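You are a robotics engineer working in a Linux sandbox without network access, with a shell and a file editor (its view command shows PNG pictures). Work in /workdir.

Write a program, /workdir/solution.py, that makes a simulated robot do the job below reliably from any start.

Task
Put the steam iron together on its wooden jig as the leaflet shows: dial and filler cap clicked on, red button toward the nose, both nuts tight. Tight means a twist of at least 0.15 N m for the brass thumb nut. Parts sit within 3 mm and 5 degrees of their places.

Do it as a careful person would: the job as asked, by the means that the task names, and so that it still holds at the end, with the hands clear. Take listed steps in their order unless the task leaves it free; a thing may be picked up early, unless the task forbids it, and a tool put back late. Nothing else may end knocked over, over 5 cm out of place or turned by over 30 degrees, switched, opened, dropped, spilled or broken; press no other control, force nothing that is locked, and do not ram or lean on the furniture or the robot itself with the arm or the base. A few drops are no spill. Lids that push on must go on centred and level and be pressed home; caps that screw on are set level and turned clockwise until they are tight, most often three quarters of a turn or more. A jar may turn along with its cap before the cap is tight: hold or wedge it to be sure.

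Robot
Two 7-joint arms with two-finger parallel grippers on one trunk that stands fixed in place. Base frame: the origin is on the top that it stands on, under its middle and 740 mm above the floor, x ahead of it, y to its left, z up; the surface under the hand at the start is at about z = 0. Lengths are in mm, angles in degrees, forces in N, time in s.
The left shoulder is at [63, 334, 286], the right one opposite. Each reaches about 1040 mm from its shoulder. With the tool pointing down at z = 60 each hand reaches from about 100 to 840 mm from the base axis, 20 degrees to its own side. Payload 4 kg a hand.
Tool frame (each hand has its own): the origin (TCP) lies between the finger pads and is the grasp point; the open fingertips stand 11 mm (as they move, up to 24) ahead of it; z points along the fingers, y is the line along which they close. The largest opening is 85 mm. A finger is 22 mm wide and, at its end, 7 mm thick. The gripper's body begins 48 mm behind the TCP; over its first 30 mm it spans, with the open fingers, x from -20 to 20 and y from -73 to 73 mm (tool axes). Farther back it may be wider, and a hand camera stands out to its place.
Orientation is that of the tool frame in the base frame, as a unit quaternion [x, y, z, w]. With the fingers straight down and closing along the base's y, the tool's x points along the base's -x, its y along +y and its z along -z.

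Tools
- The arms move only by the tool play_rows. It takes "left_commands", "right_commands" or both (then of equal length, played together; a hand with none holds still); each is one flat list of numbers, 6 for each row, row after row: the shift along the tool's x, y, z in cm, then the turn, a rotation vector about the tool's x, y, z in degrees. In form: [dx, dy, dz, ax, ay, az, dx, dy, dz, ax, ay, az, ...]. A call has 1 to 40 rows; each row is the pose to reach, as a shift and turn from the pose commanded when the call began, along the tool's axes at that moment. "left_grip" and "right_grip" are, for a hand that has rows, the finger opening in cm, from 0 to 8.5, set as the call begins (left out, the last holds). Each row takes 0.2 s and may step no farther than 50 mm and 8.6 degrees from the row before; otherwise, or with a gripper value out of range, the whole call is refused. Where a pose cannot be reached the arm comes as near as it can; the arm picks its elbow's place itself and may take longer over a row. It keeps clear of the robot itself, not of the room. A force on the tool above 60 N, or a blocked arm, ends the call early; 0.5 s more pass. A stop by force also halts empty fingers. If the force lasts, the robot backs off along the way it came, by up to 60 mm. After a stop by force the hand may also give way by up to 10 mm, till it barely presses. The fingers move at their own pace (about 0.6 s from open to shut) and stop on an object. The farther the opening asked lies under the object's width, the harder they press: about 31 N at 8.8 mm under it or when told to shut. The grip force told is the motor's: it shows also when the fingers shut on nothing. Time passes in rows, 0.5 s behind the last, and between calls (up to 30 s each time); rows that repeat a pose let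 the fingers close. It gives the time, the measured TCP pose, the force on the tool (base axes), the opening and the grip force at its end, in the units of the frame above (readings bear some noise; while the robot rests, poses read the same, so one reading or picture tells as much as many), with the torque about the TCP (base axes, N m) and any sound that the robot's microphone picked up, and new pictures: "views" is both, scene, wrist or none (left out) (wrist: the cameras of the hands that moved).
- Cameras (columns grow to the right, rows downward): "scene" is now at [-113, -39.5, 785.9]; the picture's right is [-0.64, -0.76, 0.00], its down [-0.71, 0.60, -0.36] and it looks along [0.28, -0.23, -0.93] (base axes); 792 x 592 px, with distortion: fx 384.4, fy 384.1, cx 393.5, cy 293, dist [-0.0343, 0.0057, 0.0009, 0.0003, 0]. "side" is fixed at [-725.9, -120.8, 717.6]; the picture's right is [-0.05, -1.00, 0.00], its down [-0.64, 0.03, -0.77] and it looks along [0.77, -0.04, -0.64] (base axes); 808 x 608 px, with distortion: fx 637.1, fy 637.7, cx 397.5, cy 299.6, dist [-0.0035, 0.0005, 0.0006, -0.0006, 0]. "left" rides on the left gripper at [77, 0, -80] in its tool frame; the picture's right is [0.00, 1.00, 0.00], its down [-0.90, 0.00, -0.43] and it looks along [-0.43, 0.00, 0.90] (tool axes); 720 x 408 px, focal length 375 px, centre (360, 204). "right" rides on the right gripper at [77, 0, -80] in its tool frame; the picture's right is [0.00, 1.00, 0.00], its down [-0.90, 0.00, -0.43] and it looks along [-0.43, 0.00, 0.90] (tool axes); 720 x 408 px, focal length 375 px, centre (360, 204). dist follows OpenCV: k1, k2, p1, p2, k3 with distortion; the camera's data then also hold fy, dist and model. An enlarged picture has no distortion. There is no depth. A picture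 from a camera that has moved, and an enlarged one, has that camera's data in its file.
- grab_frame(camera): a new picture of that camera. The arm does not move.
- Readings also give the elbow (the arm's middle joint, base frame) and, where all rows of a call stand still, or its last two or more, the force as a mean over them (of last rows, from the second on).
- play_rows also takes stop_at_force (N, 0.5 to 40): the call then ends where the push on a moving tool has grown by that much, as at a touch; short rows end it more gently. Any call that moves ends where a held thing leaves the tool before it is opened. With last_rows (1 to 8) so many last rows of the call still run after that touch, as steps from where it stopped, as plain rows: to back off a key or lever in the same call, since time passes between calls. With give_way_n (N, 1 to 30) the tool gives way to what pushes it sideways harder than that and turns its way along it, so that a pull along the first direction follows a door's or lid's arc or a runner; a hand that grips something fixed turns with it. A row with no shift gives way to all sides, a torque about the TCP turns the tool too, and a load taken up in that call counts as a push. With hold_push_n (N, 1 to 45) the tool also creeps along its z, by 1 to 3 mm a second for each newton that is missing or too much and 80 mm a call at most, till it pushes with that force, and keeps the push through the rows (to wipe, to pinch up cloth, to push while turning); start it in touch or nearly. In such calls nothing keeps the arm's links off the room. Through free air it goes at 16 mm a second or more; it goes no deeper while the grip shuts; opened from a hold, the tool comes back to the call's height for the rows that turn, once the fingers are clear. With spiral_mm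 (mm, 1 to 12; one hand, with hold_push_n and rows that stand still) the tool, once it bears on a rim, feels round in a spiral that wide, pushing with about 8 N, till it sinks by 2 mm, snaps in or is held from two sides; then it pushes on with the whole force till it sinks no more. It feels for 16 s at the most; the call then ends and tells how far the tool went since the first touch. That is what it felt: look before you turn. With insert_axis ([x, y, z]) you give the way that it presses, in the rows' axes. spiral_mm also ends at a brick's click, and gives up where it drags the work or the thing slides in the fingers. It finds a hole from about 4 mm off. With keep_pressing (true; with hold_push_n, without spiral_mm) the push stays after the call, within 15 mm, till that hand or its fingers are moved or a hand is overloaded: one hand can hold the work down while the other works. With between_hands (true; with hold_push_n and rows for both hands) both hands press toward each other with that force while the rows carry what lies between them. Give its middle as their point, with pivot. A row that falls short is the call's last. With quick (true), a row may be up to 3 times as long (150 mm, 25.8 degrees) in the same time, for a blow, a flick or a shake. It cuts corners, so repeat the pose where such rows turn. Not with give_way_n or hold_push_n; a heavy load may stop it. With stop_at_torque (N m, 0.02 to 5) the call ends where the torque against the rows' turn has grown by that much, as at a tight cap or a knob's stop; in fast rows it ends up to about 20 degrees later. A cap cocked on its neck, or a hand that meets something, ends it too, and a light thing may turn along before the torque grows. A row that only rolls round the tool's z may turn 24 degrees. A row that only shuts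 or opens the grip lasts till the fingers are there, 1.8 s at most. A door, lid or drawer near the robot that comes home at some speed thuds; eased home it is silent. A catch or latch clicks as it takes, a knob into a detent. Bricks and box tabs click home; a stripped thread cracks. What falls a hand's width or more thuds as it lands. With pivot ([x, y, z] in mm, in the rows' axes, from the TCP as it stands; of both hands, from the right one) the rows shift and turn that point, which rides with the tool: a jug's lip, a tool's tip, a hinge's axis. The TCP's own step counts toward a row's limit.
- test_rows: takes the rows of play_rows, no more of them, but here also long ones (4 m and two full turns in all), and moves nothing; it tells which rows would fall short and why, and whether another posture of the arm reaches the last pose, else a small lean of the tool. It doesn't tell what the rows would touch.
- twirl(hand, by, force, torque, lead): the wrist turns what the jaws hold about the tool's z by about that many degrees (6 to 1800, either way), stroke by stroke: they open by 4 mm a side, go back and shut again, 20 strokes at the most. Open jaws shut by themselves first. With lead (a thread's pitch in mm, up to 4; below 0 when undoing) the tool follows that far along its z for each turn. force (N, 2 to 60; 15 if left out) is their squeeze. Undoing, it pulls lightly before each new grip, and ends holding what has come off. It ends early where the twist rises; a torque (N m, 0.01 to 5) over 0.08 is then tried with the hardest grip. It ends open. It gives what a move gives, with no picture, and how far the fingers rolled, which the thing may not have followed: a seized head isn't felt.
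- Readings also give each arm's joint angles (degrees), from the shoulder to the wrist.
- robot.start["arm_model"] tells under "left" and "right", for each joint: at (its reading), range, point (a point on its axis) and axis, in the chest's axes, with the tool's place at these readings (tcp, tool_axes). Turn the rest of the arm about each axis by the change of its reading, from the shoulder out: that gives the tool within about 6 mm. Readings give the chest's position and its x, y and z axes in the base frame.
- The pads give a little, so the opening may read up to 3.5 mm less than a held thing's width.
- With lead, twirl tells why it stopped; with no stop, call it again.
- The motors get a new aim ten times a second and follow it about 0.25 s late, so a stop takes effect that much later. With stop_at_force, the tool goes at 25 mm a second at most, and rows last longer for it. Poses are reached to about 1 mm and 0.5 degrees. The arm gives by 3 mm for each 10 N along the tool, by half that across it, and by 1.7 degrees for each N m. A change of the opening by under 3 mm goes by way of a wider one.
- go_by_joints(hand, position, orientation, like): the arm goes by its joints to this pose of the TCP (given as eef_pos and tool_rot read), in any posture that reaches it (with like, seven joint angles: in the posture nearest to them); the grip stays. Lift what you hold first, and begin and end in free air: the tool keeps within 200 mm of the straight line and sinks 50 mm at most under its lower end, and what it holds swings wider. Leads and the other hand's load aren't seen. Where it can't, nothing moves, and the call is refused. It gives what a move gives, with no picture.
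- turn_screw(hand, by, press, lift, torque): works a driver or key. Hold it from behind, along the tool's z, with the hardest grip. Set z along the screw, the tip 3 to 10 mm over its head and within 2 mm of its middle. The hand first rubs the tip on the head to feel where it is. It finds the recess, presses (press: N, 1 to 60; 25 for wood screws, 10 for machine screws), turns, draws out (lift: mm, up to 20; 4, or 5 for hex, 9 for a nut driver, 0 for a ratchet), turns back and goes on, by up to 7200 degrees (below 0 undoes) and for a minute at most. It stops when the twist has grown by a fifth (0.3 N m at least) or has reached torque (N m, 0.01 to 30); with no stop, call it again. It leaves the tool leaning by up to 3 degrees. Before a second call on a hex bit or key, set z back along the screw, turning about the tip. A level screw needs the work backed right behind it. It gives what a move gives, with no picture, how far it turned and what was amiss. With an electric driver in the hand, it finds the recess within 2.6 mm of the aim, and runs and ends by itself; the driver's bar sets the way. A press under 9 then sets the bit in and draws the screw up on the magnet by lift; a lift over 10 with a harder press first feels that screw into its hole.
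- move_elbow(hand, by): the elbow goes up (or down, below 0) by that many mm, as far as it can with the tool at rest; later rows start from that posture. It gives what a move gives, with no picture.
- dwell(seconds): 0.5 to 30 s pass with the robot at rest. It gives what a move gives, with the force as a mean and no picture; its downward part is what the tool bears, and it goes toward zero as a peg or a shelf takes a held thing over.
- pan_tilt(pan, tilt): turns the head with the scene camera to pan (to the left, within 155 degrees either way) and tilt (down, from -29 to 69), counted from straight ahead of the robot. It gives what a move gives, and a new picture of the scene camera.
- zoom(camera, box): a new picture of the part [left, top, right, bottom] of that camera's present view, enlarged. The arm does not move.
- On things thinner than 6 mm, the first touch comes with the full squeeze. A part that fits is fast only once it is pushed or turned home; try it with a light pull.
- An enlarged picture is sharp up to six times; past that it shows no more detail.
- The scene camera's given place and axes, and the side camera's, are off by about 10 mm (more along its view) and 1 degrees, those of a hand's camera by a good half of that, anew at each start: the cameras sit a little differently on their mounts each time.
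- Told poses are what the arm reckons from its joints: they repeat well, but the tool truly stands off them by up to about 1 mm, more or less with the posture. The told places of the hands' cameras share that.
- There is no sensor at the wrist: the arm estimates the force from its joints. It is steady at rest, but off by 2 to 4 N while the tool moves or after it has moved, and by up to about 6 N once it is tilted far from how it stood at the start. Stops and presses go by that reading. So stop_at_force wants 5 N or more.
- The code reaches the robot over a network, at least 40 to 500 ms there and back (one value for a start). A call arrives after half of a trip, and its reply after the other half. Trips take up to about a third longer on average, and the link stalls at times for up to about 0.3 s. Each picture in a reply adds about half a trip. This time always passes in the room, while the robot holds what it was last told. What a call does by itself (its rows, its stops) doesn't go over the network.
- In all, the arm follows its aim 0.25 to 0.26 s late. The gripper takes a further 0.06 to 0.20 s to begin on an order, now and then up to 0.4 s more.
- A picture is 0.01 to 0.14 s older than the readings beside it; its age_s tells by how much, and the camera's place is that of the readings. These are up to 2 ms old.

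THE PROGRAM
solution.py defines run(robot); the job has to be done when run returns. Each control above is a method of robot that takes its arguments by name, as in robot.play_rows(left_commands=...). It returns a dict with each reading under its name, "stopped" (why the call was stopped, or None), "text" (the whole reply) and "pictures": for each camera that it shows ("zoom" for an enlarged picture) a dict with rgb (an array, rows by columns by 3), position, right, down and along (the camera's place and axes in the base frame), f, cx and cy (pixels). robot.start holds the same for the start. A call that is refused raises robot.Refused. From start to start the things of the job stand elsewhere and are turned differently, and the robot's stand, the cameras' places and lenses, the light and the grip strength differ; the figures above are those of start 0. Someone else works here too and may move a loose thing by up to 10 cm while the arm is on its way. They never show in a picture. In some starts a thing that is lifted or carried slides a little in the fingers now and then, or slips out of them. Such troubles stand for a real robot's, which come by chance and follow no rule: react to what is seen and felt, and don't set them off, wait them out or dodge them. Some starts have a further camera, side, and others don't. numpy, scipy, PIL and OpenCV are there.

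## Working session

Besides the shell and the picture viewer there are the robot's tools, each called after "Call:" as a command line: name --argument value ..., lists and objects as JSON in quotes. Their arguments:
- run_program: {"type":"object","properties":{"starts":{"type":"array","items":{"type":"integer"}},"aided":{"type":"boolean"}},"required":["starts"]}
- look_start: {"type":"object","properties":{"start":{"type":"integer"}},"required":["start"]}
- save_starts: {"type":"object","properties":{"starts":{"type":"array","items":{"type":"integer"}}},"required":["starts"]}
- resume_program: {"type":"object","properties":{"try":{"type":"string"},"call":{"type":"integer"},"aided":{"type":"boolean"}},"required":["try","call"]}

Start 0 reads:
clock: 0.0
left_eef_pos: [542.0, -42.1, 281.8]
left_tool_rot: [0.0, 1.0, 0.0, 0.0]
left_force: [0.0, 0.0, 0.0]
left_ft_torque: [0.0, 0.0, 0.0]
left_gripper_width: 85.2
left_finger_force: 0.1
left_joint angles: [37.7, 44.4, 0.5, 44.7, -0.3, 90.9, 142.6]
left_elbow: [296.0, 154.2, 586.0]
right_eef_pos: [313.9, -335.8, 331.5]
right_tool_rot: [0.0, 1.0, -0.001, 0.001]
right_force: [0.0, 0.0, 0.0]
right_ft_torque: [0.0, 0.0, 0.0]
right_gripper_width: 85.2
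right_finger_force: 0.1
right_joint angles: [96.9, -34.8, 56.6, 110.2, 28.5, 90.6, 134.7]
right_elbow: [95.9, -562.8, 635.0]
chest position: [-0.1, -0.1, 285.9]
chest axes: [[1.0, -0.0002, 0.0], [0.0002, 1.0, 0.0], [0.0, 0.0, 1.0]]
head pan, tilt: [-40.1, 68.8]
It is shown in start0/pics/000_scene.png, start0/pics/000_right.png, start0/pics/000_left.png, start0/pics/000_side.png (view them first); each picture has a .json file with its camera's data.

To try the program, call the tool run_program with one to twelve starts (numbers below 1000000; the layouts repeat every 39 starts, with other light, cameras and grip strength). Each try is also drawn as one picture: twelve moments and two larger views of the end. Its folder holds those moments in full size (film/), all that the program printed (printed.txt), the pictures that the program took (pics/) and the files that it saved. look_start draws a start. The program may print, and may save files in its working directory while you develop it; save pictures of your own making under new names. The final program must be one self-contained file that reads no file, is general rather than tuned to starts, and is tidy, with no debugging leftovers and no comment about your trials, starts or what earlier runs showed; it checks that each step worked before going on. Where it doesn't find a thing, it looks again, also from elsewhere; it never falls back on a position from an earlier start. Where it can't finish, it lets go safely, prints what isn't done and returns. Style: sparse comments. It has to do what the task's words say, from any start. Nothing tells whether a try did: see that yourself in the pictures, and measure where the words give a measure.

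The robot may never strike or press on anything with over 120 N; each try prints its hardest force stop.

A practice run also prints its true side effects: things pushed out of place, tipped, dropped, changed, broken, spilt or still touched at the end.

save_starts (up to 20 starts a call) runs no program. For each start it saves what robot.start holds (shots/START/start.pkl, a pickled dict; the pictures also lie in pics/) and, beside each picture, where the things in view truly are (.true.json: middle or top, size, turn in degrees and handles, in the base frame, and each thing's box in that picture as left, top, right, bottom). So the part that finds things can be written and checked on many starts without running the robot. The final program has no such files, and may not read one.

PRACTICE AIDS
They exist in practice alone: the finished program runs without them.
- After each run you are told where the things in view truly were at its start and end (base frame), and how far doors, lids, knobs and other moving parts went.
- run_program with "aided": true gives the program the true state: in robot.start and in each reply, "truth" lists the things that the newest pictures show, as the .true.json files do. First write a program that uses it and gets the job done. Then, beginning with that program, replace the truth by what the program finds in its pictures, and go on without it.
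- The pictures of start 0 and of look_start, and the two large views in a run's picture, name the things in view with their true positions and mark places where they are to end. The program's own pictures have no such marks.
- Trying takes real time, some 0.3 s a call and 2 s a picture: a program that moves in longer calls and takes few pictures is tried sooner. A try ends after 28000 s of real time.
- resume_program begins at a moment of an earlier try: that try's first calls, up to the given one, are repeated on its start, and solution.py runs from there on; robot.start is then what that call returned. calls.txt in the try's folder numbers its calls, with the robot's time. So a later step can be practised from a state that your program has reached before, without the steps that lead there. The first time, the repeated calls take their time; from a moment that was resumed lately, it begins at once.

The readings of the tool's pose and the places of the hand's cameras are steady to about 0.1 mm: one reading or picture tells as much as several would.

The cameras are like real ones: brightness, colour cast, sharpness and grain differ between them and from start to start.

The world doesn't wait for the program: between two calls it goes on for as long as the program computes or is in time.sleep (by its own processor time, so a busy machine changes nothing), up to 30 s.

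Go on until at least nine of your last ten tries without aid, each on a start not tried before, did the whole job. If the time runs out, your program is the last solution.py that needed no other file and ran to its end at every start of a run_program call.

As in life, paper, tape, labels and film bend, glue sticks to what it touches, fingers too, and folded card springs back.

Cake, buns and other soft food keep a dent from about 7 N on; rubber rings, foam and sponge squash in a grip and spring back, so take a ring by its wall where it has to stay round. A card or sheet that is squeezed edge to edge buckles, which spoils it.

```bash
cd /workdir; ls -laR . | head -50; for f in start0/pics/*.json; do echo $f; cat $f; echo; done; nproc; free -g; python3 -c "import sys, cv2, scipy, numpy; print(sys.version, cv2.__version__, scipy.__version__, numpy.__version__)"
```

```text
.:
total 16
drwxr-xr-x  4 agent agent 4096 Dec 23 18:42 .
drwxr-xr-x 22 root  root  4096 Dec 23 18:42 ..
drwxr-xr-x  2 agent agent 4096 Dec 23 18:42 pics
drwxr-xr-x  3 agent agent 4096 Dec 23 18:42 start0

./pics:
total 8
drwxr-xr-x 2 agent agent 4096 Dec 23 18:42 .
drwxr-xr-x 4 agent agent 4096 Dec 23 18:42 ..

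./start0:
total 12
drwxr-xr-x 3 agent agent 4096 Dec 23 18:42 .
drwxr-xr-x 4 agent agent 4096 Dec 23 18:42 ..
drwxr-xr-x 2 agent agent 4096 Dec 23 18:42 pics

./start0/pics:
total 1944
drwxr-xr-x 2 agent agent   4096 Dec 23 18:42 .
drwxr-xr-x 3 agent agent   4096 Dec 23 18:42 ..
-rw-r--r-- 1 agent agent    191 Jan  1  1970 000_left.json
-rw-r--r-- 1 agent agent 281475 Jan  1  1970 000_left.png
-rw-r--r-- 1 agent agent    192 Jan  1  1970 000_right.json
-rw-r--r-- 1 agent agent 376704 Jan  1  1970 000_right.png
-rw-r--r-- 1 agent agent    274 Jan  1  1970 000_scene.json
-rw-r--r-- 1 agent agent 580462 Jan  1  1970 000_scene.png
-rw-r--r-- 1 agent agent    277 Jan  1  1970 000_side.json
-rw-r--r-- 1 agent agent 723554 Jan  1  1970 000_side.png
start0/pics/000_left.json
{"position": [465.7, -43.3, 362.1], "right": [-0.0017, 1.0, 0.002], "down": [0.9022, 0.0007, 0.4314], "along": [0.4314, 0.0025, -0.9022], "f": 374.9, "cx": 360.0, "cy": 204.0, "age_s": 0.035}
start0/pics/000_right.json
{"position": [236.5, -335.4, 411.1], "right": [-0.0006, 1.0, 0.0001], "down": [0.9016, 0.0006, 0.4325], "along": [0.4325, 0.0003, -0.9016], "f": 374.9, "cx": 360.0, "cy": 204.0, "age_s": 0.02}
start0/pics/000_scene.json
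{"position": [-113.0, -39.5, 785.9], "right": [-0.6441, -0.7649, 0.0], "down": [-0.7129, 0.6003, -0.3624], "along": [0.2772, -0.2334, -0.932], "f": 384.4, "cx": 393.5, "cy": 293.0, "fy": 384.1, "dist": [-0.0343, 0.0057, 0.0009, 0.0003, 0], "model": "radial", "age_s": 0.041}
start0/pics/000_side.json
{"position": [-725.9, -120.8, 717.6], "right": [-0.0463, -0.9989, 0.0], "down": [-0.6377, 0.0296, -0.7697], "along": [0.7689, -0.0357, -0.6384], "f": 637.1, "cx": 397.5, "cy": 299.6, "fy": 637.7, "dist": [-0.0035, 0.0005, 0.0006, -0.0006, 0], "model": "radial", "age_s": 0.041}
2
               total        used        free      shared  buff/cache   available
Mem:               3           0           3           0           0           3
Swap:              0           0           0
3.13.15 (main, Aug  5 2026, 12:25:43) [GCC 15.3.0] 4.12.0 1.16.1 2.3.5
```

View /workdir/start0/pics/000_scene.png

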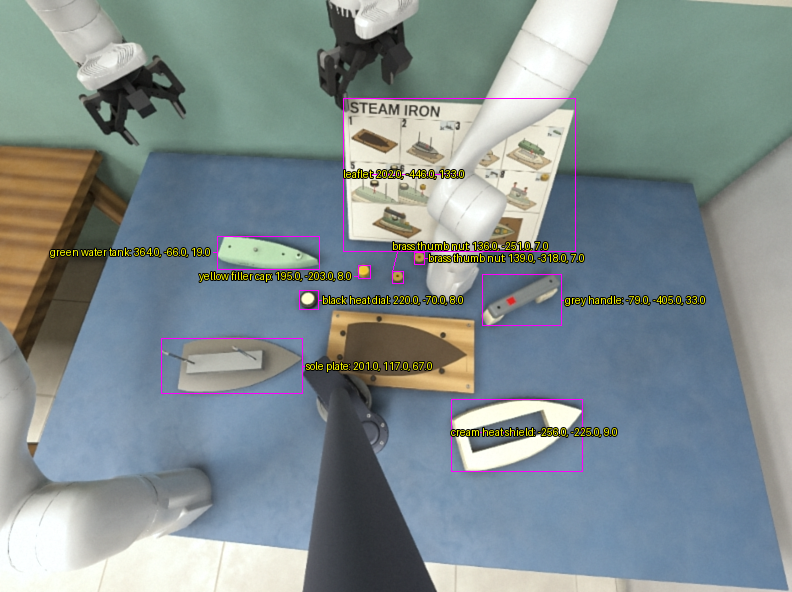

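View /workdir/start0/pics/000_right.png

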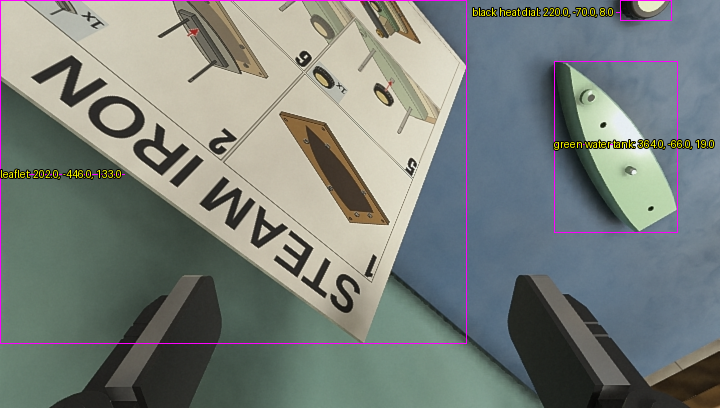

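View /workdir/start0/pics/000_left.png

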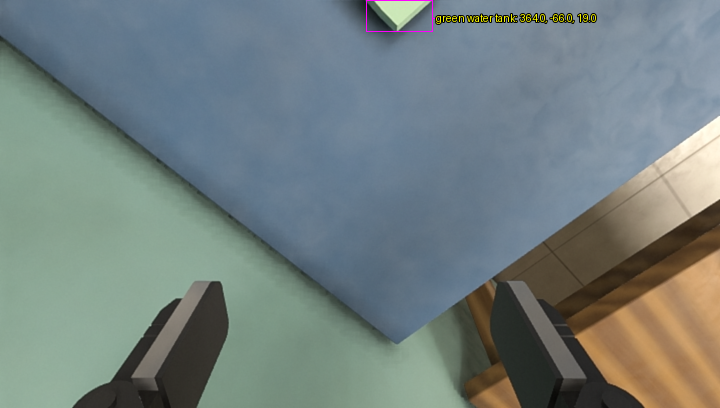

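View /workdir/start0/pics/000_side.png

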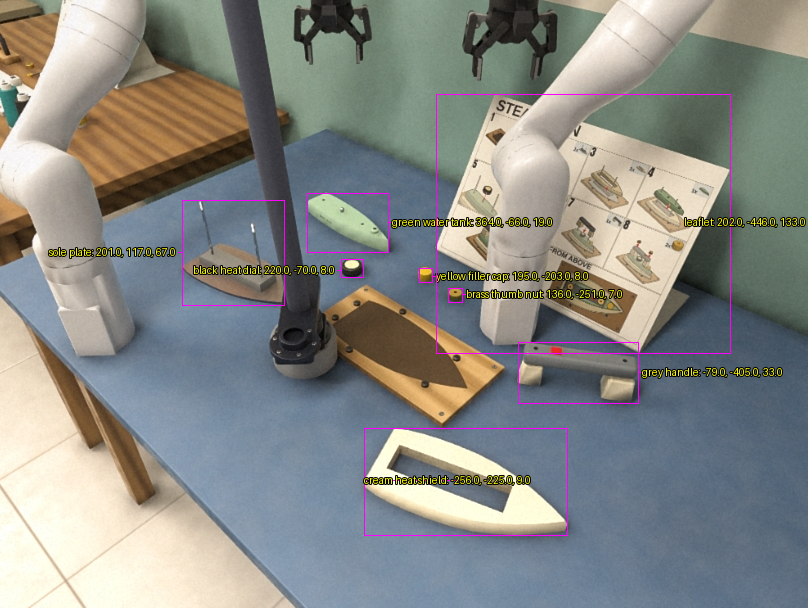

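Call:
save_starts --starts '[0,1,2,3,4,5,6,7,8,9,10,11,12,13,14,15,16,17,18,19]'

```text
shots/0: start.pkl, pics/000_scene.true.json, pics/000_right.true.json, pics/000_left.true.json, pics/000_side.true.json
shots/1: start.pkl, pics/000_scene.true.json, pics/000_right.true.json, pics/000_left.true.json, pics/000_side.true.json
shots/2: start.pkl, pics/000_scene.true.json, pics/000_right.true.json, pics/000_left.true.json, pics/000_side.true.json
shots/3: start.pkl, pics/000_scene.true.json, pics/000_right.true.json, pics/000_left.true.json, pics/000_side.true.json
shots/4: start.pkl, pics/000_scene.true.json, pics/000_right.true.json, pics/000_left.true.json, pics/000_side.true.json
shots/5: start.pkl, pics/000_scene.true.json, pics/000_right.true.json, pics/000_left.true.json, pics/000_side.true.json
shots/6: start.pkl, pics/000_scene.true.json, pics/000_right.true.json, pics/000_left.true.json, pics/000_side.true.json
shots/7: start.pkl, pics/000_scene.true.json, pics/000_right.true.json, pics/000_left.true.json, pics/000_side.true.json
shots/8: start.pkl, pics/000_scene.true.json, pics/000_right.true.json, pics/000_left.true.json, pics/000_side.true.json
shots/9: start.pkl, pics/000_scene.true.json, pics/000_right.true.json, pics/000_left.true.json, pics/000_side.true.json
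shots/10: start.pkl, pics/000_scene.true.json, pics/000_right.true.json, pics/000_left.true.json, pics/000_side.true.json
shots/11: start.pkl, pics/000_scene.true.json, pics/000_right.true.json, pics/000_left.true.json, pics/000_side.true.json
shots/12: start.pkl, pics/000_scene.true.json, pics/000_right.true.json, pics/000_left.true.json, pics/000_side.true.json
shots/13: start.pkl, pics/000_scene.true.json, pics/000_right.true.json, pics/000_left.true.json, pics/000_side.true.json
shots/14: start.pkl, pics/000_scene.true.json, pics/000_right.true.json, pics/000_left.true.json, pics/000_side.true.json
shots/15: start.pkl, pics/000_scene.true.json, pics/000_right.true.json, pics/000_left.true.json, pics/000_side.true.json
shots/16: start.pkl, pics/000_scene.true.json, pics/000_right.true.json, pics/000_left.true.json, pics/000_side.true.json
shots/17: start.pkl, pics/000_scene.true.json, pics/000_right.true.json, pics/000_left.true.json, pics/000_side.true.json
shots/18: start.pkl, pics/000_scene.true.json, pics/000_right.true.json, pics/000_left.true.json, pics/000_side.true.json
shots/19: start.pkl, pics/000_scene.true.json, pics/000_right.true.json, pics/000_left.true.json, pics/000_side.true.json
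```

Call:
save_starts --starts '[20,21,22,23,24,25,26,27,28,29,30,31,32,33,34,35,36,37,38]'

```text
shots/20: start.pkl, pics/000_scene.true.json, pics/000_right.true.json, pics/000_left.true.json, pics/000_side.true.json
shots/21: start.pkl, pics/000_scene.true.json, pics/000_right.true.json, pics/000_left.true.json, pics/000_side.true.json
shots/22: start.pkl, pics/000_scene.true.json, pics/000_right.true.json, pics/000_left.true.json, pics/000_side.true.json
shots/23: start.pkl, pics/000_scene.true.json, pics/000_right.true.json, pics/000_left.true.json, pics/000_side.true.json
shots/24: start.pkl, pics/000_scene.true.json, pics/000_right.true.json, pics/000_left.true.json, pics/000_side.true.json
shots/25: start.pkl, pics/000_scene.true.json, pics/000_right.true.json, pics/000_left.true.json, pics/000_side.true.json
shots/26: start.pkl, pics/000_scene.true.json, pics/000_right.true.json, pics/000_left.true.json, pics/000_side.true.json
shots/27: start.pkl, pics/000_scene.true.json, pics/000_right.true.json, pics/000_left.true.json, pics/000_side.true.json
shots/28: start.pkl, pics/000_scene.true.json, pics/000_right.true.json, pics/000_left.true.json, pics/000_side.true.json
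shots/29: start.pkl, pics/000_scene.true.json, pics/000_right.true.json, pics/000_left.true.json, pics/000_side.true.json
shots/30: start.pkl, pics/000_scene.true.json, pics/000_right.true.json, pics/000_left.true.json, pics/000_side.true.json
shots/31: start.pkl, pics/000_scene.true.json, pics/000_right.true.json, pics/000_left.true.json, pics/000_side.true.json
shots/32: start.pkl, pics/000_scene.true.json, pics/000_right.true.json, pics/000_left.true.json, pics/000_side.true.json
shots/33: start.pkl, pics/000_scene.true.json, pics/000_right.true.json, pics/000_left.true.json, pics/000_side.true.json
shots/34: start.pkl, pics/000_scene.true.json, pics/000_right.true.json, pics/000_left.true.json, pics/000_side.true.json
shots/35: start.pkl, pics/000_scene.true.json, pics/000_right.true.json, pics/000_left.true.json, pics/000_side.true.json
shots/36: start.pkl, pics/000_scene.true.json, pics/000_right.true.json, pics/000_left.true.json, pics/000_side.true.json
shots/37: start.pkl, pics/000_scene.true.json, pics/000_right.true.json, pics/000_left.true.json, pics/000_side.true.json
shots/38: start.pkl, pics/000_scene.true.json, pics/000_right.true.json, pics/000_left.true.json, pics/000_side.true.json
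```

```bash
cd /workdir; cat shots/0/pics/000_scene.true.json; echo; python3 -c "
import pickle
s=pickle.load(open('shots/0/start.pkl','rb'))
for k,v in s.items():
    if k=='pictures':
        for c,p in v.items(): print(c,{a:(b if a!='rgb' else b.shape) for a,b in p.items()})
    else: print(k,repr(v))
"; ls shots/0/pics
```

```text
{"time_s": 0.0, "things": [{"name": "sole plate", "centre": [201.0, 117.0, 67.0], "size": [250.0, 110.0, 134.0], "yaw": -127.0, "tilt": 0, "foot_top_z": [0.0, 134.0], "box": [161, 338, 302, 393]}, {"name": "cream heat shield", "centre": [-256.0, -225.0, 9.0], "size": [250.0, 110.0, 18.0], "yaw": -117.0, "tilt": 0, "foot_top_z": [0.0, 18.0], "box": [451, 399, 582, 471]}, {"name": "green water tank", "centre": [364.0, -66.0, 19.0], "size": [225.0, 59.0, 37.0], "yaw": -140.0, "tilt": 0, "foot_top_z": [0.0, 37.0], "box": [217, 236, 319, 269]}, {"name": "grey handle", "centre": [-79.0, -405.0, 33.0], "size": [166.0, 38.0, 66.0], "yaw": 76.0, "tilt": 0, "foot_top_z": [0.0, 66.0], "box": [482, 274, 561, 325]}, {"name": "black heat dial", "centre": [220.0, -70.0, 8.0], "size": [40.0, 38.0, 16.0], "yaw": 144.0, "tilt": 0, "foot_top_z": [0.0, 16.0], "box": [299, 290, 318, 309]}, {"name": "yellow filler cap", "centre": [195.0, -203.0, 8.0], "size": [24.0, 24.0, 16.0], "yaw": -171.0, "tilt": 0, "foot_top_z": [0.0, 16.0], "box": [358, 265, 370, 278]}, {"name": "brass thumb nut", "centre": [139.0, -318.0, 7.0], "size": [24.0, 23.0, 13.0], "yaw": 46.0, "tilt": 0, "foot_top_z": [0.0, 13.0], "box": [414, 252, 424, 264]}, {"name": "brass thumb nut", "centre": [136.0, -251.0, 7.0], "size": [24.0, 23.0, 13.0], "yaw": 11.0, "tilt": 0, "foot_top_z": [0.0, 13.0], "box": [392, 271, 403, 283]}, {"name": "leaflet", "centre": [202.0, -446.0, 133.0], "size": [420.0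, 193.0, 265.0], "yaw": -135.0, "tilt": 0, "foot_top_z": [0.0, 265.0], "box": [343, 98, 575, 251]}]}
stopped None
text 'clock: 0.0\nleft_eef_pos: [542.0, -42.1, 281.8]\nleft_tool_rot: [0.0, 1.0, 0.0, 0.0]\nleft_force: [0.0, 0.0, 0.0]\nleft_ft_torque: [0.0, 0.0, 0.0]\nleft_gripper_width: 85.2\nleft_finger_force: 0.1\nleft_joint angles: [37.7, 44.4, 0.5, 44.7, -0.3, 90.9, 142.6]\nleft_elbow: [296.0, 154.2, 586.0]\nright_eef_pos: [313.9, -335.8, 331.5]\nright_tool_rot: [0.0, 1.0, -0.001, 0.001]\nright_force: [0.0, 0.0, 0.0]\nright_ft_torque: [0.0, 0.0, 0.0]\nright_gripper_width: 85.2\nright_finger_force: 0.1\nright_joint angles: [96.9, -34.8, 56.6, 110.2, 28.5, 90.6, 134.7]\nright_elbow: [95.9, -562.8, 635.0]\nchest position: [-0.1, -0.1, 285.9]\nchest axes: [[1.0, -0.0002, 0.0], [0.0002, 1.0, 0.0], [0.0, 0.0, 1.0]]\nhead pan, tilt: [-40.1, 68.8]'
clock 0.0
left_eef_pos [542.0, -42.1, 281.8]
left_tool_rot [0.0, 1.0, 0.0, 0.0]
left_force [0.0, 0.0, 0.0]
left_ft_torque [0.0, 0.0, 0.0]
left_gripper_width 85.2
left_finger_force 0.1
left_joint angles [37.7, 44.4, 0.5, 44.7, -0.3, 90.9, 142.6]
left_elbow [296.0, 154.2, 586.0]
right_eef_pos [313.9, -335.8, 331.5]
right_tool_rot [0.0, 1.0, -0.001, 0.001]
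right_force [0.0, 0.0, 0.0]
right_ft_torque [0.0, 0.0, 0.0]
right_gripper_width 85.2
right_finger_force 0.1
right_joint angles [96.9, -34.8, 56.6, 110.2, 28.5, 90.6, 134.7]
right_elbow [95.9, -562.8, 635.0]
chest position [-0.1, -0.1, 285.9]
chest axes [[1.0, -0.0002, 0.0], [0.0002, 1.0, 0.0], [0.0, 0.0, 1.0]]
head pan, tilt [-40.1, 68.8]
scene {'position': array([-113. ,  -39.5,  785.9]), 'right': array([-0.6441, -0.7649,  0.    ]), 'down': array([-0.7129,  0.6003, -0.3624]), 'along': array([ 0.2772, -0.2334, -0.932 ]), 'f': 384.4, 'cx': 393.5, 'cy': 293.0, 'fy': 384.1, 'dist': array([-0.0343,  0.0057,  0.0009,  0.0003,  0.    ]), 'model': 'radial', 'age_s': 0.041, 'rgb': (592, 792, 3)}
right {'position': array([ 236.5, -335.4,  411.1]), 'right': array([-6.e-04,  1.e+00,  1.e-04]), 'down': array([9.016e-01, 6.000e-04, 4.325e-01]), 'along': array([ 4.325e-01,  3.000e-04, -9.016e-01]), 'f': 374.9, 'cx': 360.0, 'cy': 204.0, 'age_s': 0.02, 'rgb': (408, 720, 3)}
left {'position': array([465.7, -43.3, 362.1]), 'right': array([-0.0017,  1.    ,  0.002 ]), 'down': array([9.022e-01, 7.000e-04, 4.314e-01]), 'along': array([ 0.4314,  0.0025, -0.9022]), 'f': 374.9, 'cx': 360.0, 'cy': 204.0, 'age_s': 0.035, 'rgb': (408, 720, 3)}
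side {'position': array([-725.9, -120.8,  717.6]), 'right': array([-0.0463, -0.9989,  0.    ]), 'down': array([-0.6377,  0.0296, -0.7697]), 'along': array([ 0.7689, -0.0357, -0.6384]), 'f': 637.1, 'cx': 397.5, 'cy': 299.6, 'fy': 637.7, 'dist': array([-0.0035,  0.0005,  0.0006, -0.0006,  0.    ]), 'model': 'radial', 'age_s': 0.041, 'rgb': (608, 808, 3)}
arm_model {'left': {'at': [37.74, 44.43, 0.51, 44.67, -0.32, 90.92, 142.58], 'range': [[-175.0, 175.0], [-126.0, 126.0], [-175.0, 175.0], [2.0, 145.0], [-175.0, 175.0], [-117.0, 117.0], [-175.0, 175.0]], 'point': [[60.0, 330.0, -128.3], [63.3, 334.3, 0.0], [183.6, 249.2, 150.3], [296.2, 153.9, 300.5], [458.0, 22.4, 303.8], [542.0, -42.1, 305.4], [542.0, -42.1, 138.0]], 'axis': [[0.0, 0.0, -1.0], [0.6121, 0.7908, 0.0], [0.5535, -0.4285, 0.7142], [0.607, 0.7947, 0.0063], [0.7945, -0.607, 0.0159], [0.6071, 0.7946, 0.0007], [0.0003, 0.0007, -1.0]], 'slides': [False, False, False, False, False, False, False], 'tcp': [542.0, -42.0, -4.1], 'tool_axes': [[-1.0, -0.0006, -0.0003], [-0.0006, 1.0, 0.0007], [0.0003, 0.0007, -1.0]]}, 'right': {'at': [96.89, -34.76, 56.63, 110.18, 28.53, 90.62, 134.72], 'range': [[-175.0, 175.0], [-126.0, 126.0], [-175.0, 175.0], [2.0, 145.0], [-175.0, 175.0], [-117.0, 117.0], [-175.0, 175.0]], 'point': [[60.0, -330.0, -128.3], [65.3, -329.4, 0.0], [86.1, -447.7, 172.9], [96.4, -562.8, 348.8], [239.1, -410.8, 354.1], [313.5, -335.4, 355.2], [313.6, -335.5, 187.8]], 'axis': [[0.0, 0.0, 1.0], [-0.9928, -0.12, 0.0], [-0.0684, 0.566, -0.8216], [-0.6284, 0.6152, 0.4761], [-0.7038, -0.7104, -0.011], [-0.7104, 0.7038, -0.0018], [-0.0014, 0.0011, 1.0]], 'slides': [False, False, False, False, False, False, False], 'tcp': [313.8, -335.7, 45.7], 'tool_axes': [[-1.0, 0.0003, -0.0014], [0.0003, 1.0, -0.0011], [0.0014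, -0.0011, -1.0]]}}
000_left.json
000_left.png
000_left.true.json
000_right.json
000_right.png
000_right.true.json
000_scene.json
000_scene.png
000_scene.true.json
000_side.json
000_side.png
000_side.true.json
```

```bash
cd /workdir; mkdir -p tmp; cat > tmp/mont.py <<'E'
import cv2, numpy as np, sys
def mont(files, out, cols=3, scale=1.0, labels=None):
    ims=[cv2.imread(f) if isinstance(f,str) else f for f in files]
    ims=[cv2.resize(i,None,fx=scale,fy=scale,interpolation=cv2.INTER_AREA if scale<1 else cv2.INTER_CUBIC) for i in ims]
    h=max(i.shape[0] for i in ims); w=max(i.shape[1] for i in ims)
    rows=(len(ims)+cols-1)//cols
    M=np.zeros((rows*h,cols*w,3),np.uint8)
    for k,i in enumerate(ims):
        r,c=divmod(k,cols)
        M[r*h:r*h+i.shape[0],c*w:c*w+i.shape[1]]=i
        lab=labels[k] if labels else (files[k][-28:] if isinstance(files[k],str) else str(k))
        cv2.putText(M,str(lab),(c*w+4,r*h+16),0,0.5,(0,0,0),3)
        cv2.putText(M,str(lab),(c*w+4,r*h+16),0,0.5,(0,255,255),1)
    cv2.imwrite(out,M)
if __name__=='__main__':
    mont(sys.argv[4:],sys.argv[1],int(sys.argv[2]),float(sys.argv[3]))
E
python3 tmp/mont.py tmp/m1.png 3 0.8 $(for i in 1 2 3 4 5 6 7 8 9; do echo shots/$i/pics/000_scene.png; done)
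python3 - <<'E'
import json,pickle,glob
for i in range(39):
    s=pickle.load(open(f'shots/{i}/start.pkl','rb'))
    T={}
    for f in glob.glob(f'shots/{i}/pics/*.true.json'):
        for t in json.load(open(f))['things']:
            T[(t['name'],tuple(t['centre']))]=t
    print(i,'side' in s['pictures'],s['head pan, tilt'],s['left_eef_pos'],s['right_eef_pos'],s['chest position'])
    print('   ',' | '.join(f"{k[0].split()[-1]} {int(k[1][0])},{int(k[1][1])},{int(k[1][2])} y{int(t['yaw'])}" for k,t in sorted(T.items(),key=lambda a:a[0][0].split()[-1])))
E
```

```text
0 True [-40.1, 68.8] [542.0, -42.1, 281.8] [313.9, -335.8, 331.5] [-0.1, -0.1, 285.9]
    cap 195,-203,8 y-171 | dial 220,-70,8 y144 | handle -79,-405,33 y76 | leaflet 202,-446,133 y-135 | nut 139,-318,7 y46 | nut 136,-251,7 y11 | plate 201,117,67 y-127 | shield -256,-225,9 y-117 | tank 364,-66,19 y-140
1 True [-11.5, 58.7] [409.2, 209.7, 321.0] [426.2, -171.9, 254.8] [-0.1, 0.0, 285.8]
    cap 655,-128,8 y-176 | dial 604,104,8 y14 | handle 896,155,33 y135 | leaflet 536,283,133 y-1 | nut 386,138,7 y-43 | nut 421,57,7 y89 | plate 245,-146,67 y-92 | shield 861,-209,9 y174 | tank 278,40,19 y1
2 True [-9.5, 55.3] [543.5, 6.9, 347.5] [515.5, -364.6, 306.9] [-0.1, -0.1, 285.9]
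    cap 600,125,8 y68 | dial 456,-353,8 y20 | handle 444,-585,33 y3 | leaflet 614,-235,133 y-90 | nut 455,-162,7 y22 | nut 182,-325,7 y165 | plate 185,71,67 y75 | shield 226,-460,9 y-169 | tank 379,78,19 y-94
3 True [32.7, 62.4] [378.3, 433.1, 345.2] [370.8, 59.8, 294.4] [-0.1, -0.0, 285.8]
    cap 320,453,8 y172 | dial 525,499,8 y149 | handle 435,-16,33 y-68 | leaflet 608,173,133 y-87 | nut 310,546,7 y35 | nut 178,255,7 y-98 | plate 121,630,67 y34 | shield 232,-58,9 y-176 | tank 402,534,19 y-99
4 True [-3.6, 66.2] [475.4, 263.7, 251.0] [521.6, -154.6, 240.7] [0.1, -0.2, 285.8]
    cap 473,-25,8 y65 | dial 433,-202,8 y-21 | handle 402,-372,33 y42 | leaflet 610,-108,133 y-92 | nut 108,-4,7 y163 | nut 376,56,7 y61 | plate 201,232,67 y-97 | shield 203,-460,9 y-87 | tank 437,276,19 y70
5 True [-15.6, 57.1] [450.7, 91.0, 291.9] [456.2, -295.7, 294.8] [-0.1, 0.2, 285.8]
    cap 357,97,8 y-102 | dial 382,28,8 y-166 | handle 745,100,33 y-31 | leaflet 632,305,133 y-5 | nut 540,-161,7 y-1 | nut 500,160,7 y-77 | plate 252,-217,67 y-47 | shield 912,-159,9 y-84 | tank 199,118,19 y162
6 True [-18.9, 59.4] [453.2, 78.6, 303.5] [489.9, -319.5, 290.7] [0.1, -0.2, 285.7]
    cap 187,-382,8 y-145 | dial 169,-256,8 y31 | handle 379,-430,33 y-167 | leaflet 659,-247,133 y-89 | nut 480,-197,7 y-24 | nut 137,-164,7 y-169 | plate 282,107,67 y-89 | shield 368,-579,9 y-168 | tank 572,62,19 y-24
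7 True [-20.5, 68.8] [443.6, 119.5, 275.2] [460.0, -288.0, 291.6] [-0.1, -0.2, 285.7]
    cap 470,49,8 y69 | dial 401,-115,8 y-107 | handle 389,-552,33 y35 | leaflet 599,-256,133 y-89 | nut 402,-38,7 y-151 | nut 420,-204,7 y-161 | plate 170,59,67 y-77 | shield 184,-596,9 y-84 | tank 322,47,19 y-92
8 True [14.6, 63.1] [376.7, 501.3, 339.8] [372.6, 52.2, 287.7] [-0.1, 0.1, 285.7]
    cap 465,118,8 y-30 | dial 193,177,8 y-67 | handle 129,-127,33 y-107 | leaflet 644,15,133 y-84 | nut 480,-87,7 y52 | nut 477,-29,7 y-93 | plate 231,454,67 y106 | shield 452,-334,9 y-23 | tank 495,455,19 y84
9 True [-4.6, 60.9] [506.2, 199.2, 280.2] [435.0, -149.8, 302.2] [-0.0, -0.0, 285.7]
    cap 467,-203,8 y-89 | dial 479,-51,8 y-128 | handle 448,-404,33 y-170 | leaflet 660,-114,133 y-92 | nut 175,-193,7 y97 | nut 312,91,7 y-88 | plate 206,290,67 y105 | shield 395,-547,9 y-16 | tank 387,250,19 y80
10 True [27.0, 54.9] [437.5, 473.5, 302.2] [374.7, 33.9, 321.4] [-0.1, -0.0, 285.8]
    cap 445,46,8 y42 | dial 440,272,8 y-38 | handle 322,46,33 y16 | leaflet 624,192,133 y-91 | nut 390,463,7 y33 | nut 155,130,7 y47 | plate 178,612,67 y167 | shield 262,-150,9 y-129 | tank 542,526,19 y-173
11 True [0.4, 59.3] [444.6, 118.4, 316.6] [421.8, -182.9, 348.7] [0.0, 0.1, 285.8]
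    cap 674,72,8 y42 | dial 748,94,8 y-114 | handle 880,121,33 y-55 | leaflet 583,321,133 y0 | nut 533,-171,7 y-79 | nut 576,151,7 y-24 | plate 204,-107,67 y159 | shield 919,-220,9 y11 | tank 420,124,19 y159
12 True [-16.6, 55.7] [403.3, 220.1, 338.3] [500.4, -212.4, 294.3] [0.1, 0.2, 285.9]
    cap 587,82,8 y-23 | dial 515,101,8 y-132 | handle 864,102,33 y4 | leaflet 599,277,133 y-3 | nut 643,113,7 y-28 | nut 744,114,7 y-119 | plate 207,-86,67 y6 | shield 744,-217,9 y23 | tank 205,70,19 y165
13 True [-25.3, 62.8] [434.7, 149.9, 340.4] [456.0, -295.7, 347.7] [0.0, -0.1, 285.9]
    cap 333,-60,8 y-75 | dial 534,35,8 y-7 | handle 374,-610,33 y-98 | leaflet 660,-257,133 y-89 | nut 445,-175,7 y-85 | nut 473,-508,7 y174 | plate 182,118,67 y-82 | shield 195,-551,9 y139 | tank 349,86,19 y-117
14 True [-29.7, 54.6] [376.3, -13.0, 243.1] [494.7, -428.2, 276.0] [-0.1, 0.0, 285.7]
    cap 533,-403,8 y103 | dial 447,-350,8 y-89 | handle 441,-547,33 y100 | leaflet 638,-141,133 y-91 | nut 169,-237,7 y108 | nut 487,-30,7 y-86 | plate 264,85,67 y-92 | shield 213,-523,9 y-29 | tank 406,40,19 y-94
15 True [-17.5, 53.6] [492.8, 228.7, 239.7] [444.3, -119.1, 263.0] [0.1, 0.1, 285.9]
    cap 755,140,8 y154 | dial 334,20,8 y-2 | handle 896,65,33 y-135 | leaflet 567,314,133 y3 | nut 553,114,7 y-168 | nut 636,99,7 y45 | plate 297,-162,67 y-169 | shield 854,-194,9 y58 | tank 202,149,19 y178
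16 True [-28.9, 60.5] [535.4, 93.9, 239.8] [443.1, -315.5, 272.2] [0.1, 0.0, 285.9]
    cap 146,-299,8 y-7 | dial 204,-196,8 y-76 | handle 443,-431,33 y-79 | leaflet 643,-243,133 y-91 | nut 502,-187,7 y-20 | nut 578,-494,7 y-56 | plate 210,95,67 y168 | shield 176,-572,9 y178 | tank 481,126,19 y90
17 True [23.9, 60.3] [482.7, 528.2, 289.5] [373.7, 43.3, 289.2] [0.1, -0.1, 285.9]
    cap 202,236,8 y108 | dial 445,329,8 y163 | handle 459,94,33 y93 | leaflet 660,232,133 y-87 | nut 204,188,7 y85 | nut 431,434,7 y-81 | plate 145,532,67 y160 | shield 311,-160,9 y-118 | tank 441,646,19 y49
18 True [-19.7, 65.7] [434.1, 151.4, 240.9] [473.1, -266.7, 311.3] [0.0, -0.0, 285.7]
    cap 147,-197,8 y-95 | dial 419,-83,8 y106 | handle 497,-532,33 y-85 | leaflet 617,-220,133 y-90 | nut 453,-181,7 y80 | nut 129,-262,7 y-55 | plate 276,103,67 y90 | shield 133,-525,9 y-119 | tank 462,121,19 y89
19 True [-34.0, 68.8] [543.6, -5.5, 318.7] [461.4, -594.5, 270.6] [0.1, 0.1, 285.9]
    cap 431,-432,8 y163 | dial 145,-293,8 y-45 | handle 322,-640,33 y-2 | leaflet 602,-286,133 y-88 | nut 427,-163,7 y-130 | nut 154,-190,7 y-8 | plate 181,24,67 y-71 | shield 82,-556,9 y118 | tank 439,63,19 y103
20 True [-27.0, 60.5] [447.5, 105.3, 256.5] [374.7, -266.4, 328.4] [-0.2, -0.1, 285.9]
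    cap 440,-177,8 y-41 | dial 552,12,8 y22 | handle 435,-523,33 y-41 | leaflet 644,-376,133 y-92 | nut 206,-270,7 y72 | nut 218,-75,7 y-46 | plate 215,106,67 y91 | shield 132,-525,9 y-26 | tank 350,64,19 y-75
21 True [-16.6, 56.6] [424.2, 177.3, 282.9] [488.7, -237.9, 316.9] [0.1, -0.2, 285.9]
    cap 550,-161,8 y77 | dial 371,116,8 y-25 | handle 941,90,33 y-106 | leaflet 557,291,133 y-4 | nut 553,101,7 y-90 | nut 664,94,7 y0 | plate 365,-171,67 y-24 | shield 944,-179,9 y143 | tank 221,30,19 y178
22 True [-12.6, 68.8] [418.2, 191.6, 267.3] [496.1, -220.2, 240.5] [-0.0, 0.2, 286.0]
    cap 528,-373,8 y-1 | dial 156,-134,8 y162 | handle 413,-444,33 y-59 | leaflet 603,-77,133 y-81 | nut 383,126,7 y165 | nut 96,-158,7 y-172 | plate 195,177,67 y-171 | shield 180,-527,9 y134 | tank 337,50,19 y0
23 True [-12.7, 57.3] [492.5, 230.0, 258.6] [436.0, -145.8, 337.2] [-0.1, 0.0, 285.8]
    cap 463,-187,8 y40 | dial 549,93,8 y-133 | handle 889,28,33 y2 | leaflet 651,311,133 y1 | nut 657,112,7 y-98 | nut 707,103,7 y-3 | plate 234,-177,67 y-91 | shield 808,-176,9 y77 | tank 257,48,19 y178
24 True [-22.4, 60.5] [435.9, 146.6, 274.5] [493.9, -227.8, 253.8] [0.1, 0.1, 285.8]
    cap 753,69,8 y51 | dial 396,120,8 y-164 | handle 792,-26,33 y5 | leaflet 572,314,133 y-3 | nut 539,-202,7 y-92 | nut 459,142,7 y107 | plate 317,-226,67 y-34 | shield 818,-238,9 y30 | tank 228,84,19 y-9
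25 True [33.1, 61.2] [454.6, 513.7, 249.1] [376.1, 11.0, 288.9] [0.1, -0.1, 285.8]
    cap 496,504,8 y-106 | dial 480,293,8 y-33 | handle 368,-16,33 y93 | leaflet 645,179,133 y-95 | nut 470,221,7 y118 | nut 474,2,7 y-81 | plate 113,623,67 y84 | shield 202,-67,9 y54 | tank 317,481,19 y18
26 True [-17.2, 57.0] [491.9, 230.3, 245.6] [433.3, -154.8, 335.0] [0.1, -0.0, 285.7]
    cap 485,99,8 y-151 | dial 613,141,8 y81 | handle 919,45,33 y39 | leaflet 640,305,133 y-6 | nut 719,120,7 y-104 | nut 434,97,7 y-149 | plate 284,-177,67 y-3 | shield 719,-248,9 y-178 | tank 206,61,19 y51
27 True [-0.7, 64.9] [371.6, 271.5, 334.7] [455.6, -68.3, 250.1] [0.1, -0.2, 285.8]
    cap 147,138,8 y-83 | dial 326,180,8 y124 | handle 455,-142,33 y-106 | leaflet 645,-19,133 y-87 | nut 542,-355,7 y66 | nut 170,10,7 y-51 | plate 258,365,67 y-139 | shield 265,-444,9 y139 | tank 484,173,19 y-86
28 True [-25.1, 65.7] [542.9, 17.3, 286.7] [454.4, -493.2, 284.9] [0.0, -0.0, 285.9]
    cap 473,-239,8 y4 | dial 471,-490,8 y55 | handle 479,-583,33 y-177 | leaflet 663,-252,133 y-86 | nut 451,-358,7 y75 | nut 517,-341,7 y-46 | plate 189,173,67 y163 | shield 210,-635,9 y-91 | tank 448,123,19 y110
29 True [-18.5, 63.1] [543.0, 5.8, 319.1] [447.1, -433.9, 344.6] [0.0, 0.0, 285.8]
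    cap 306,-338,8 y-145 | dial 459,-209,8 y92 | handle 423,-481,33 y-126 | leaflet 636,-183,133 y-91 | nut 384,-370,7 y10 | nut 138,-190,7 y0 | plate 169,71,67 y82 | shield 231,-540,9 y-84 | tank 369,149,19 y89
30 True [-10.2, 55.4] [433.3, 154.2, 324.4] [477.7, -258.0, 251.4] [-0.0, 0.1, 285.7]
    cap 417,-62,8 y165 | dial 441,-192,8 y78 | handle 944,142,33 y-28 | leaflet 532,308,133 y5 | nut 746,105,7 y-16 | nut 690,155,7 y143 | plate 247,-211,67 y-123 | shield 933,-101,9 y111 | tank 350,103,19 y2
31 True [2.7, 57.2] [416.1, 195.0, 335.8] [428.9, -165.7, 318.8] [-0.1, 0.1, 285.7]
    cap 658,-195,8 y-155 | dial 544,108,8 y162 | handle 743,53,33 y-65 | leaflet 662,288,133 y-6 | nut 420,32,7 y113 | nut 451,115,7 y-4 | plate 280,-187,67 y164 | shield 942,-182,9 y55 | tank 314,263,19 y58
32 True [-28.3, 57.2] [450.6, 91.7, 298.5] [525.5, -429.7, 245.2] [0.1, 0.1, 285.8]
    cap 444,-155,8 y133 | dial 522,13,8 y108 | handle 396,-536,33 y50 | leaflet 651,-256,133 y-84 | nut 479,-399,7 y-89 | nut 465,-249,7 y54 | plate 236,71,67 y-100 | shield 122,-560,9 y-99 | tank 390,95,19 y97
33 True [-10.1, 51.3] [469.0, 274.3, 281.8] [438.0, -140.8, 300.0] [-0.1, 0.1, 285.7]
    cap 737,165,8 y-136 | dial 283,190,8 y111 | handle 914,24,33 y93 | leaflet 611,315,133 y0 | nut 676,101,7 y103 | nut 622,91,7 y0 | plate 278,-171,67 y14 | shield 892,-187,9 y167 | tank 464,131,19 y-8
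34 True [-28.5, 60.4] [543.0, 24.9, 339.2] [415.9, -434.9, 341.9] [-0.2, 0.0, 286.0]
    cap 441,-136,8 y76 | dial 490,-211,8 y122 | handle 516,-596,33 y121 | leaflet 655,-255,133 y-85 | nut 404,-493,7 y-154 | nut 477,-351,7 y-134 | plate 197,12,67 y16 | shield 219,-505,9 y178 | tank 430,113,19 y98
35 True [-8.2, 59.0] [434.6, 151.9, 284.7] [499.9, -213.4, 305.3] [-0.1, -0.2, 285.8]
    cap 684,68,8 y107 | dial 683,143,8 y-49 | handle 792,84,33 y-59 | leaflet 455,306,133 y-3 | nut 268,125,7 y73 | nut 542,-220,7 y83 | plate 287,-207,67 y-14 | shield 818,-123,9 y-16 | tank 182,13,19 y-163
36 True [-6.6, 60.7] [430.3, 162.7, 276.8] [421.7, -183.6, 330.6] [-0.2, 0.1, 285.8]
    cap 523,152,8 y-155 | dial 652,88,8 y162 | handle 832,33,33 y138 | leaflet 576,303,133 y-3 | nut 304,193,7 y-105 | nut 554,91,7 y-113 | plate 110,-170,67 y-17 | shield 792,-143,9 y0 | tank 197,12,19 y24
37 True [24.5, 68.8] [449.9, 531.2, 332.1] [375.3, 24.0, 260.3] [0.0, 0.2, 285.9]
    cap 189,364,8 y-7 | dial 439,87,8 y-47 | handle 462,-67,33 y76 | leaflet 664,166,133 y-92 | nut 439,227,7 y103 | nut 436,148,7 y-7 | plate 147,593,67 y100 | shield 190,-187,9 y-9 | tank 382,483,19 y-27
38 True [-9.0, 62.6] [471.3, 270.6, 318.0] [445.0, -113.7, 302.2] [0.0, 0.1, 285.9]
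    cap 387,-267,8 y-91 | dial 126,-66,8 y-83 | handle 76,-214,33 y-8 | leaflet 614,16,133 y-88 | nut 376,-130,7 y32 | nut 394,33,7 y136 | plate 209,215,67 y82 | shield 267,-492,9 y-146 | tank 390,238,19 y101
```

View /workdir/tmp/m1.png

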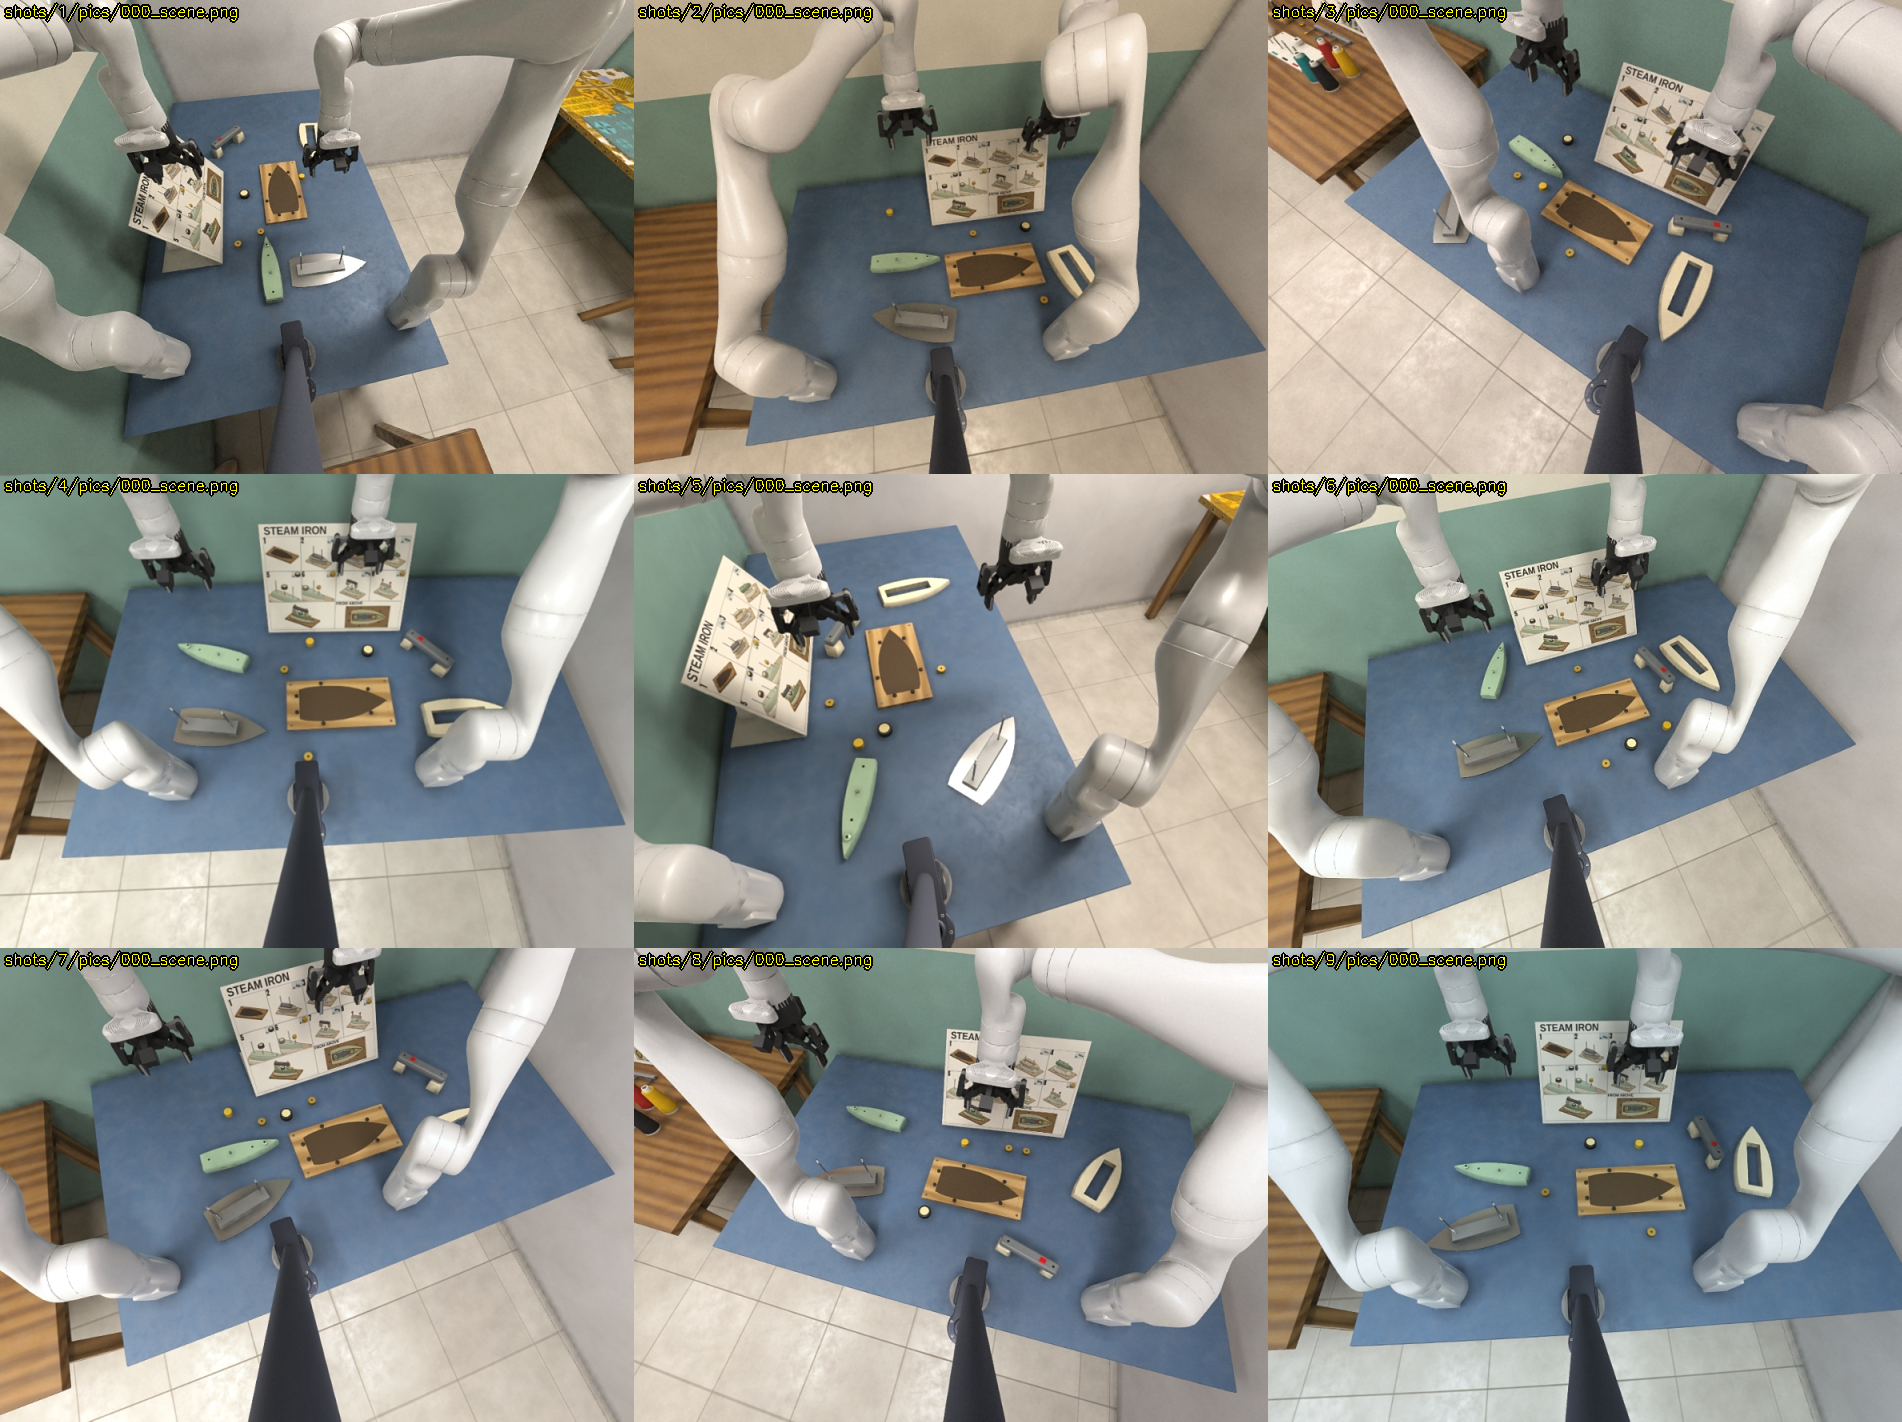

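```bash
cd /workdir; cat > solution.py <<'E'
import numpy as np
def run(robot):
    print(robot.start.get('truth'))
    rows=[]
    for i in range(1,9): rows+= [0,-i*3.5,-i*1.0,0,0,0]
    r=robot.play_rows(right_commands=rows,views='scene')
    print(r['text'])
    print(r.keys())
    for b in [(325,60,425,135),(420,60,520,135),(325,125,425,200),(420,125,520,200),(355,240,505,335),(205,275,345,355),(215,195,325,260),(490,185,580,260),(345,195,480,255)]:
        r=robot.zoom(camera='scene',box=list(b))
    print(r['text'], {k:v for k,v in r['pictures']['zoom'].items() if k!='rgb'}, r['pictures']['zoom']['rgb'].shape)
E
```

```text
(no output)
```

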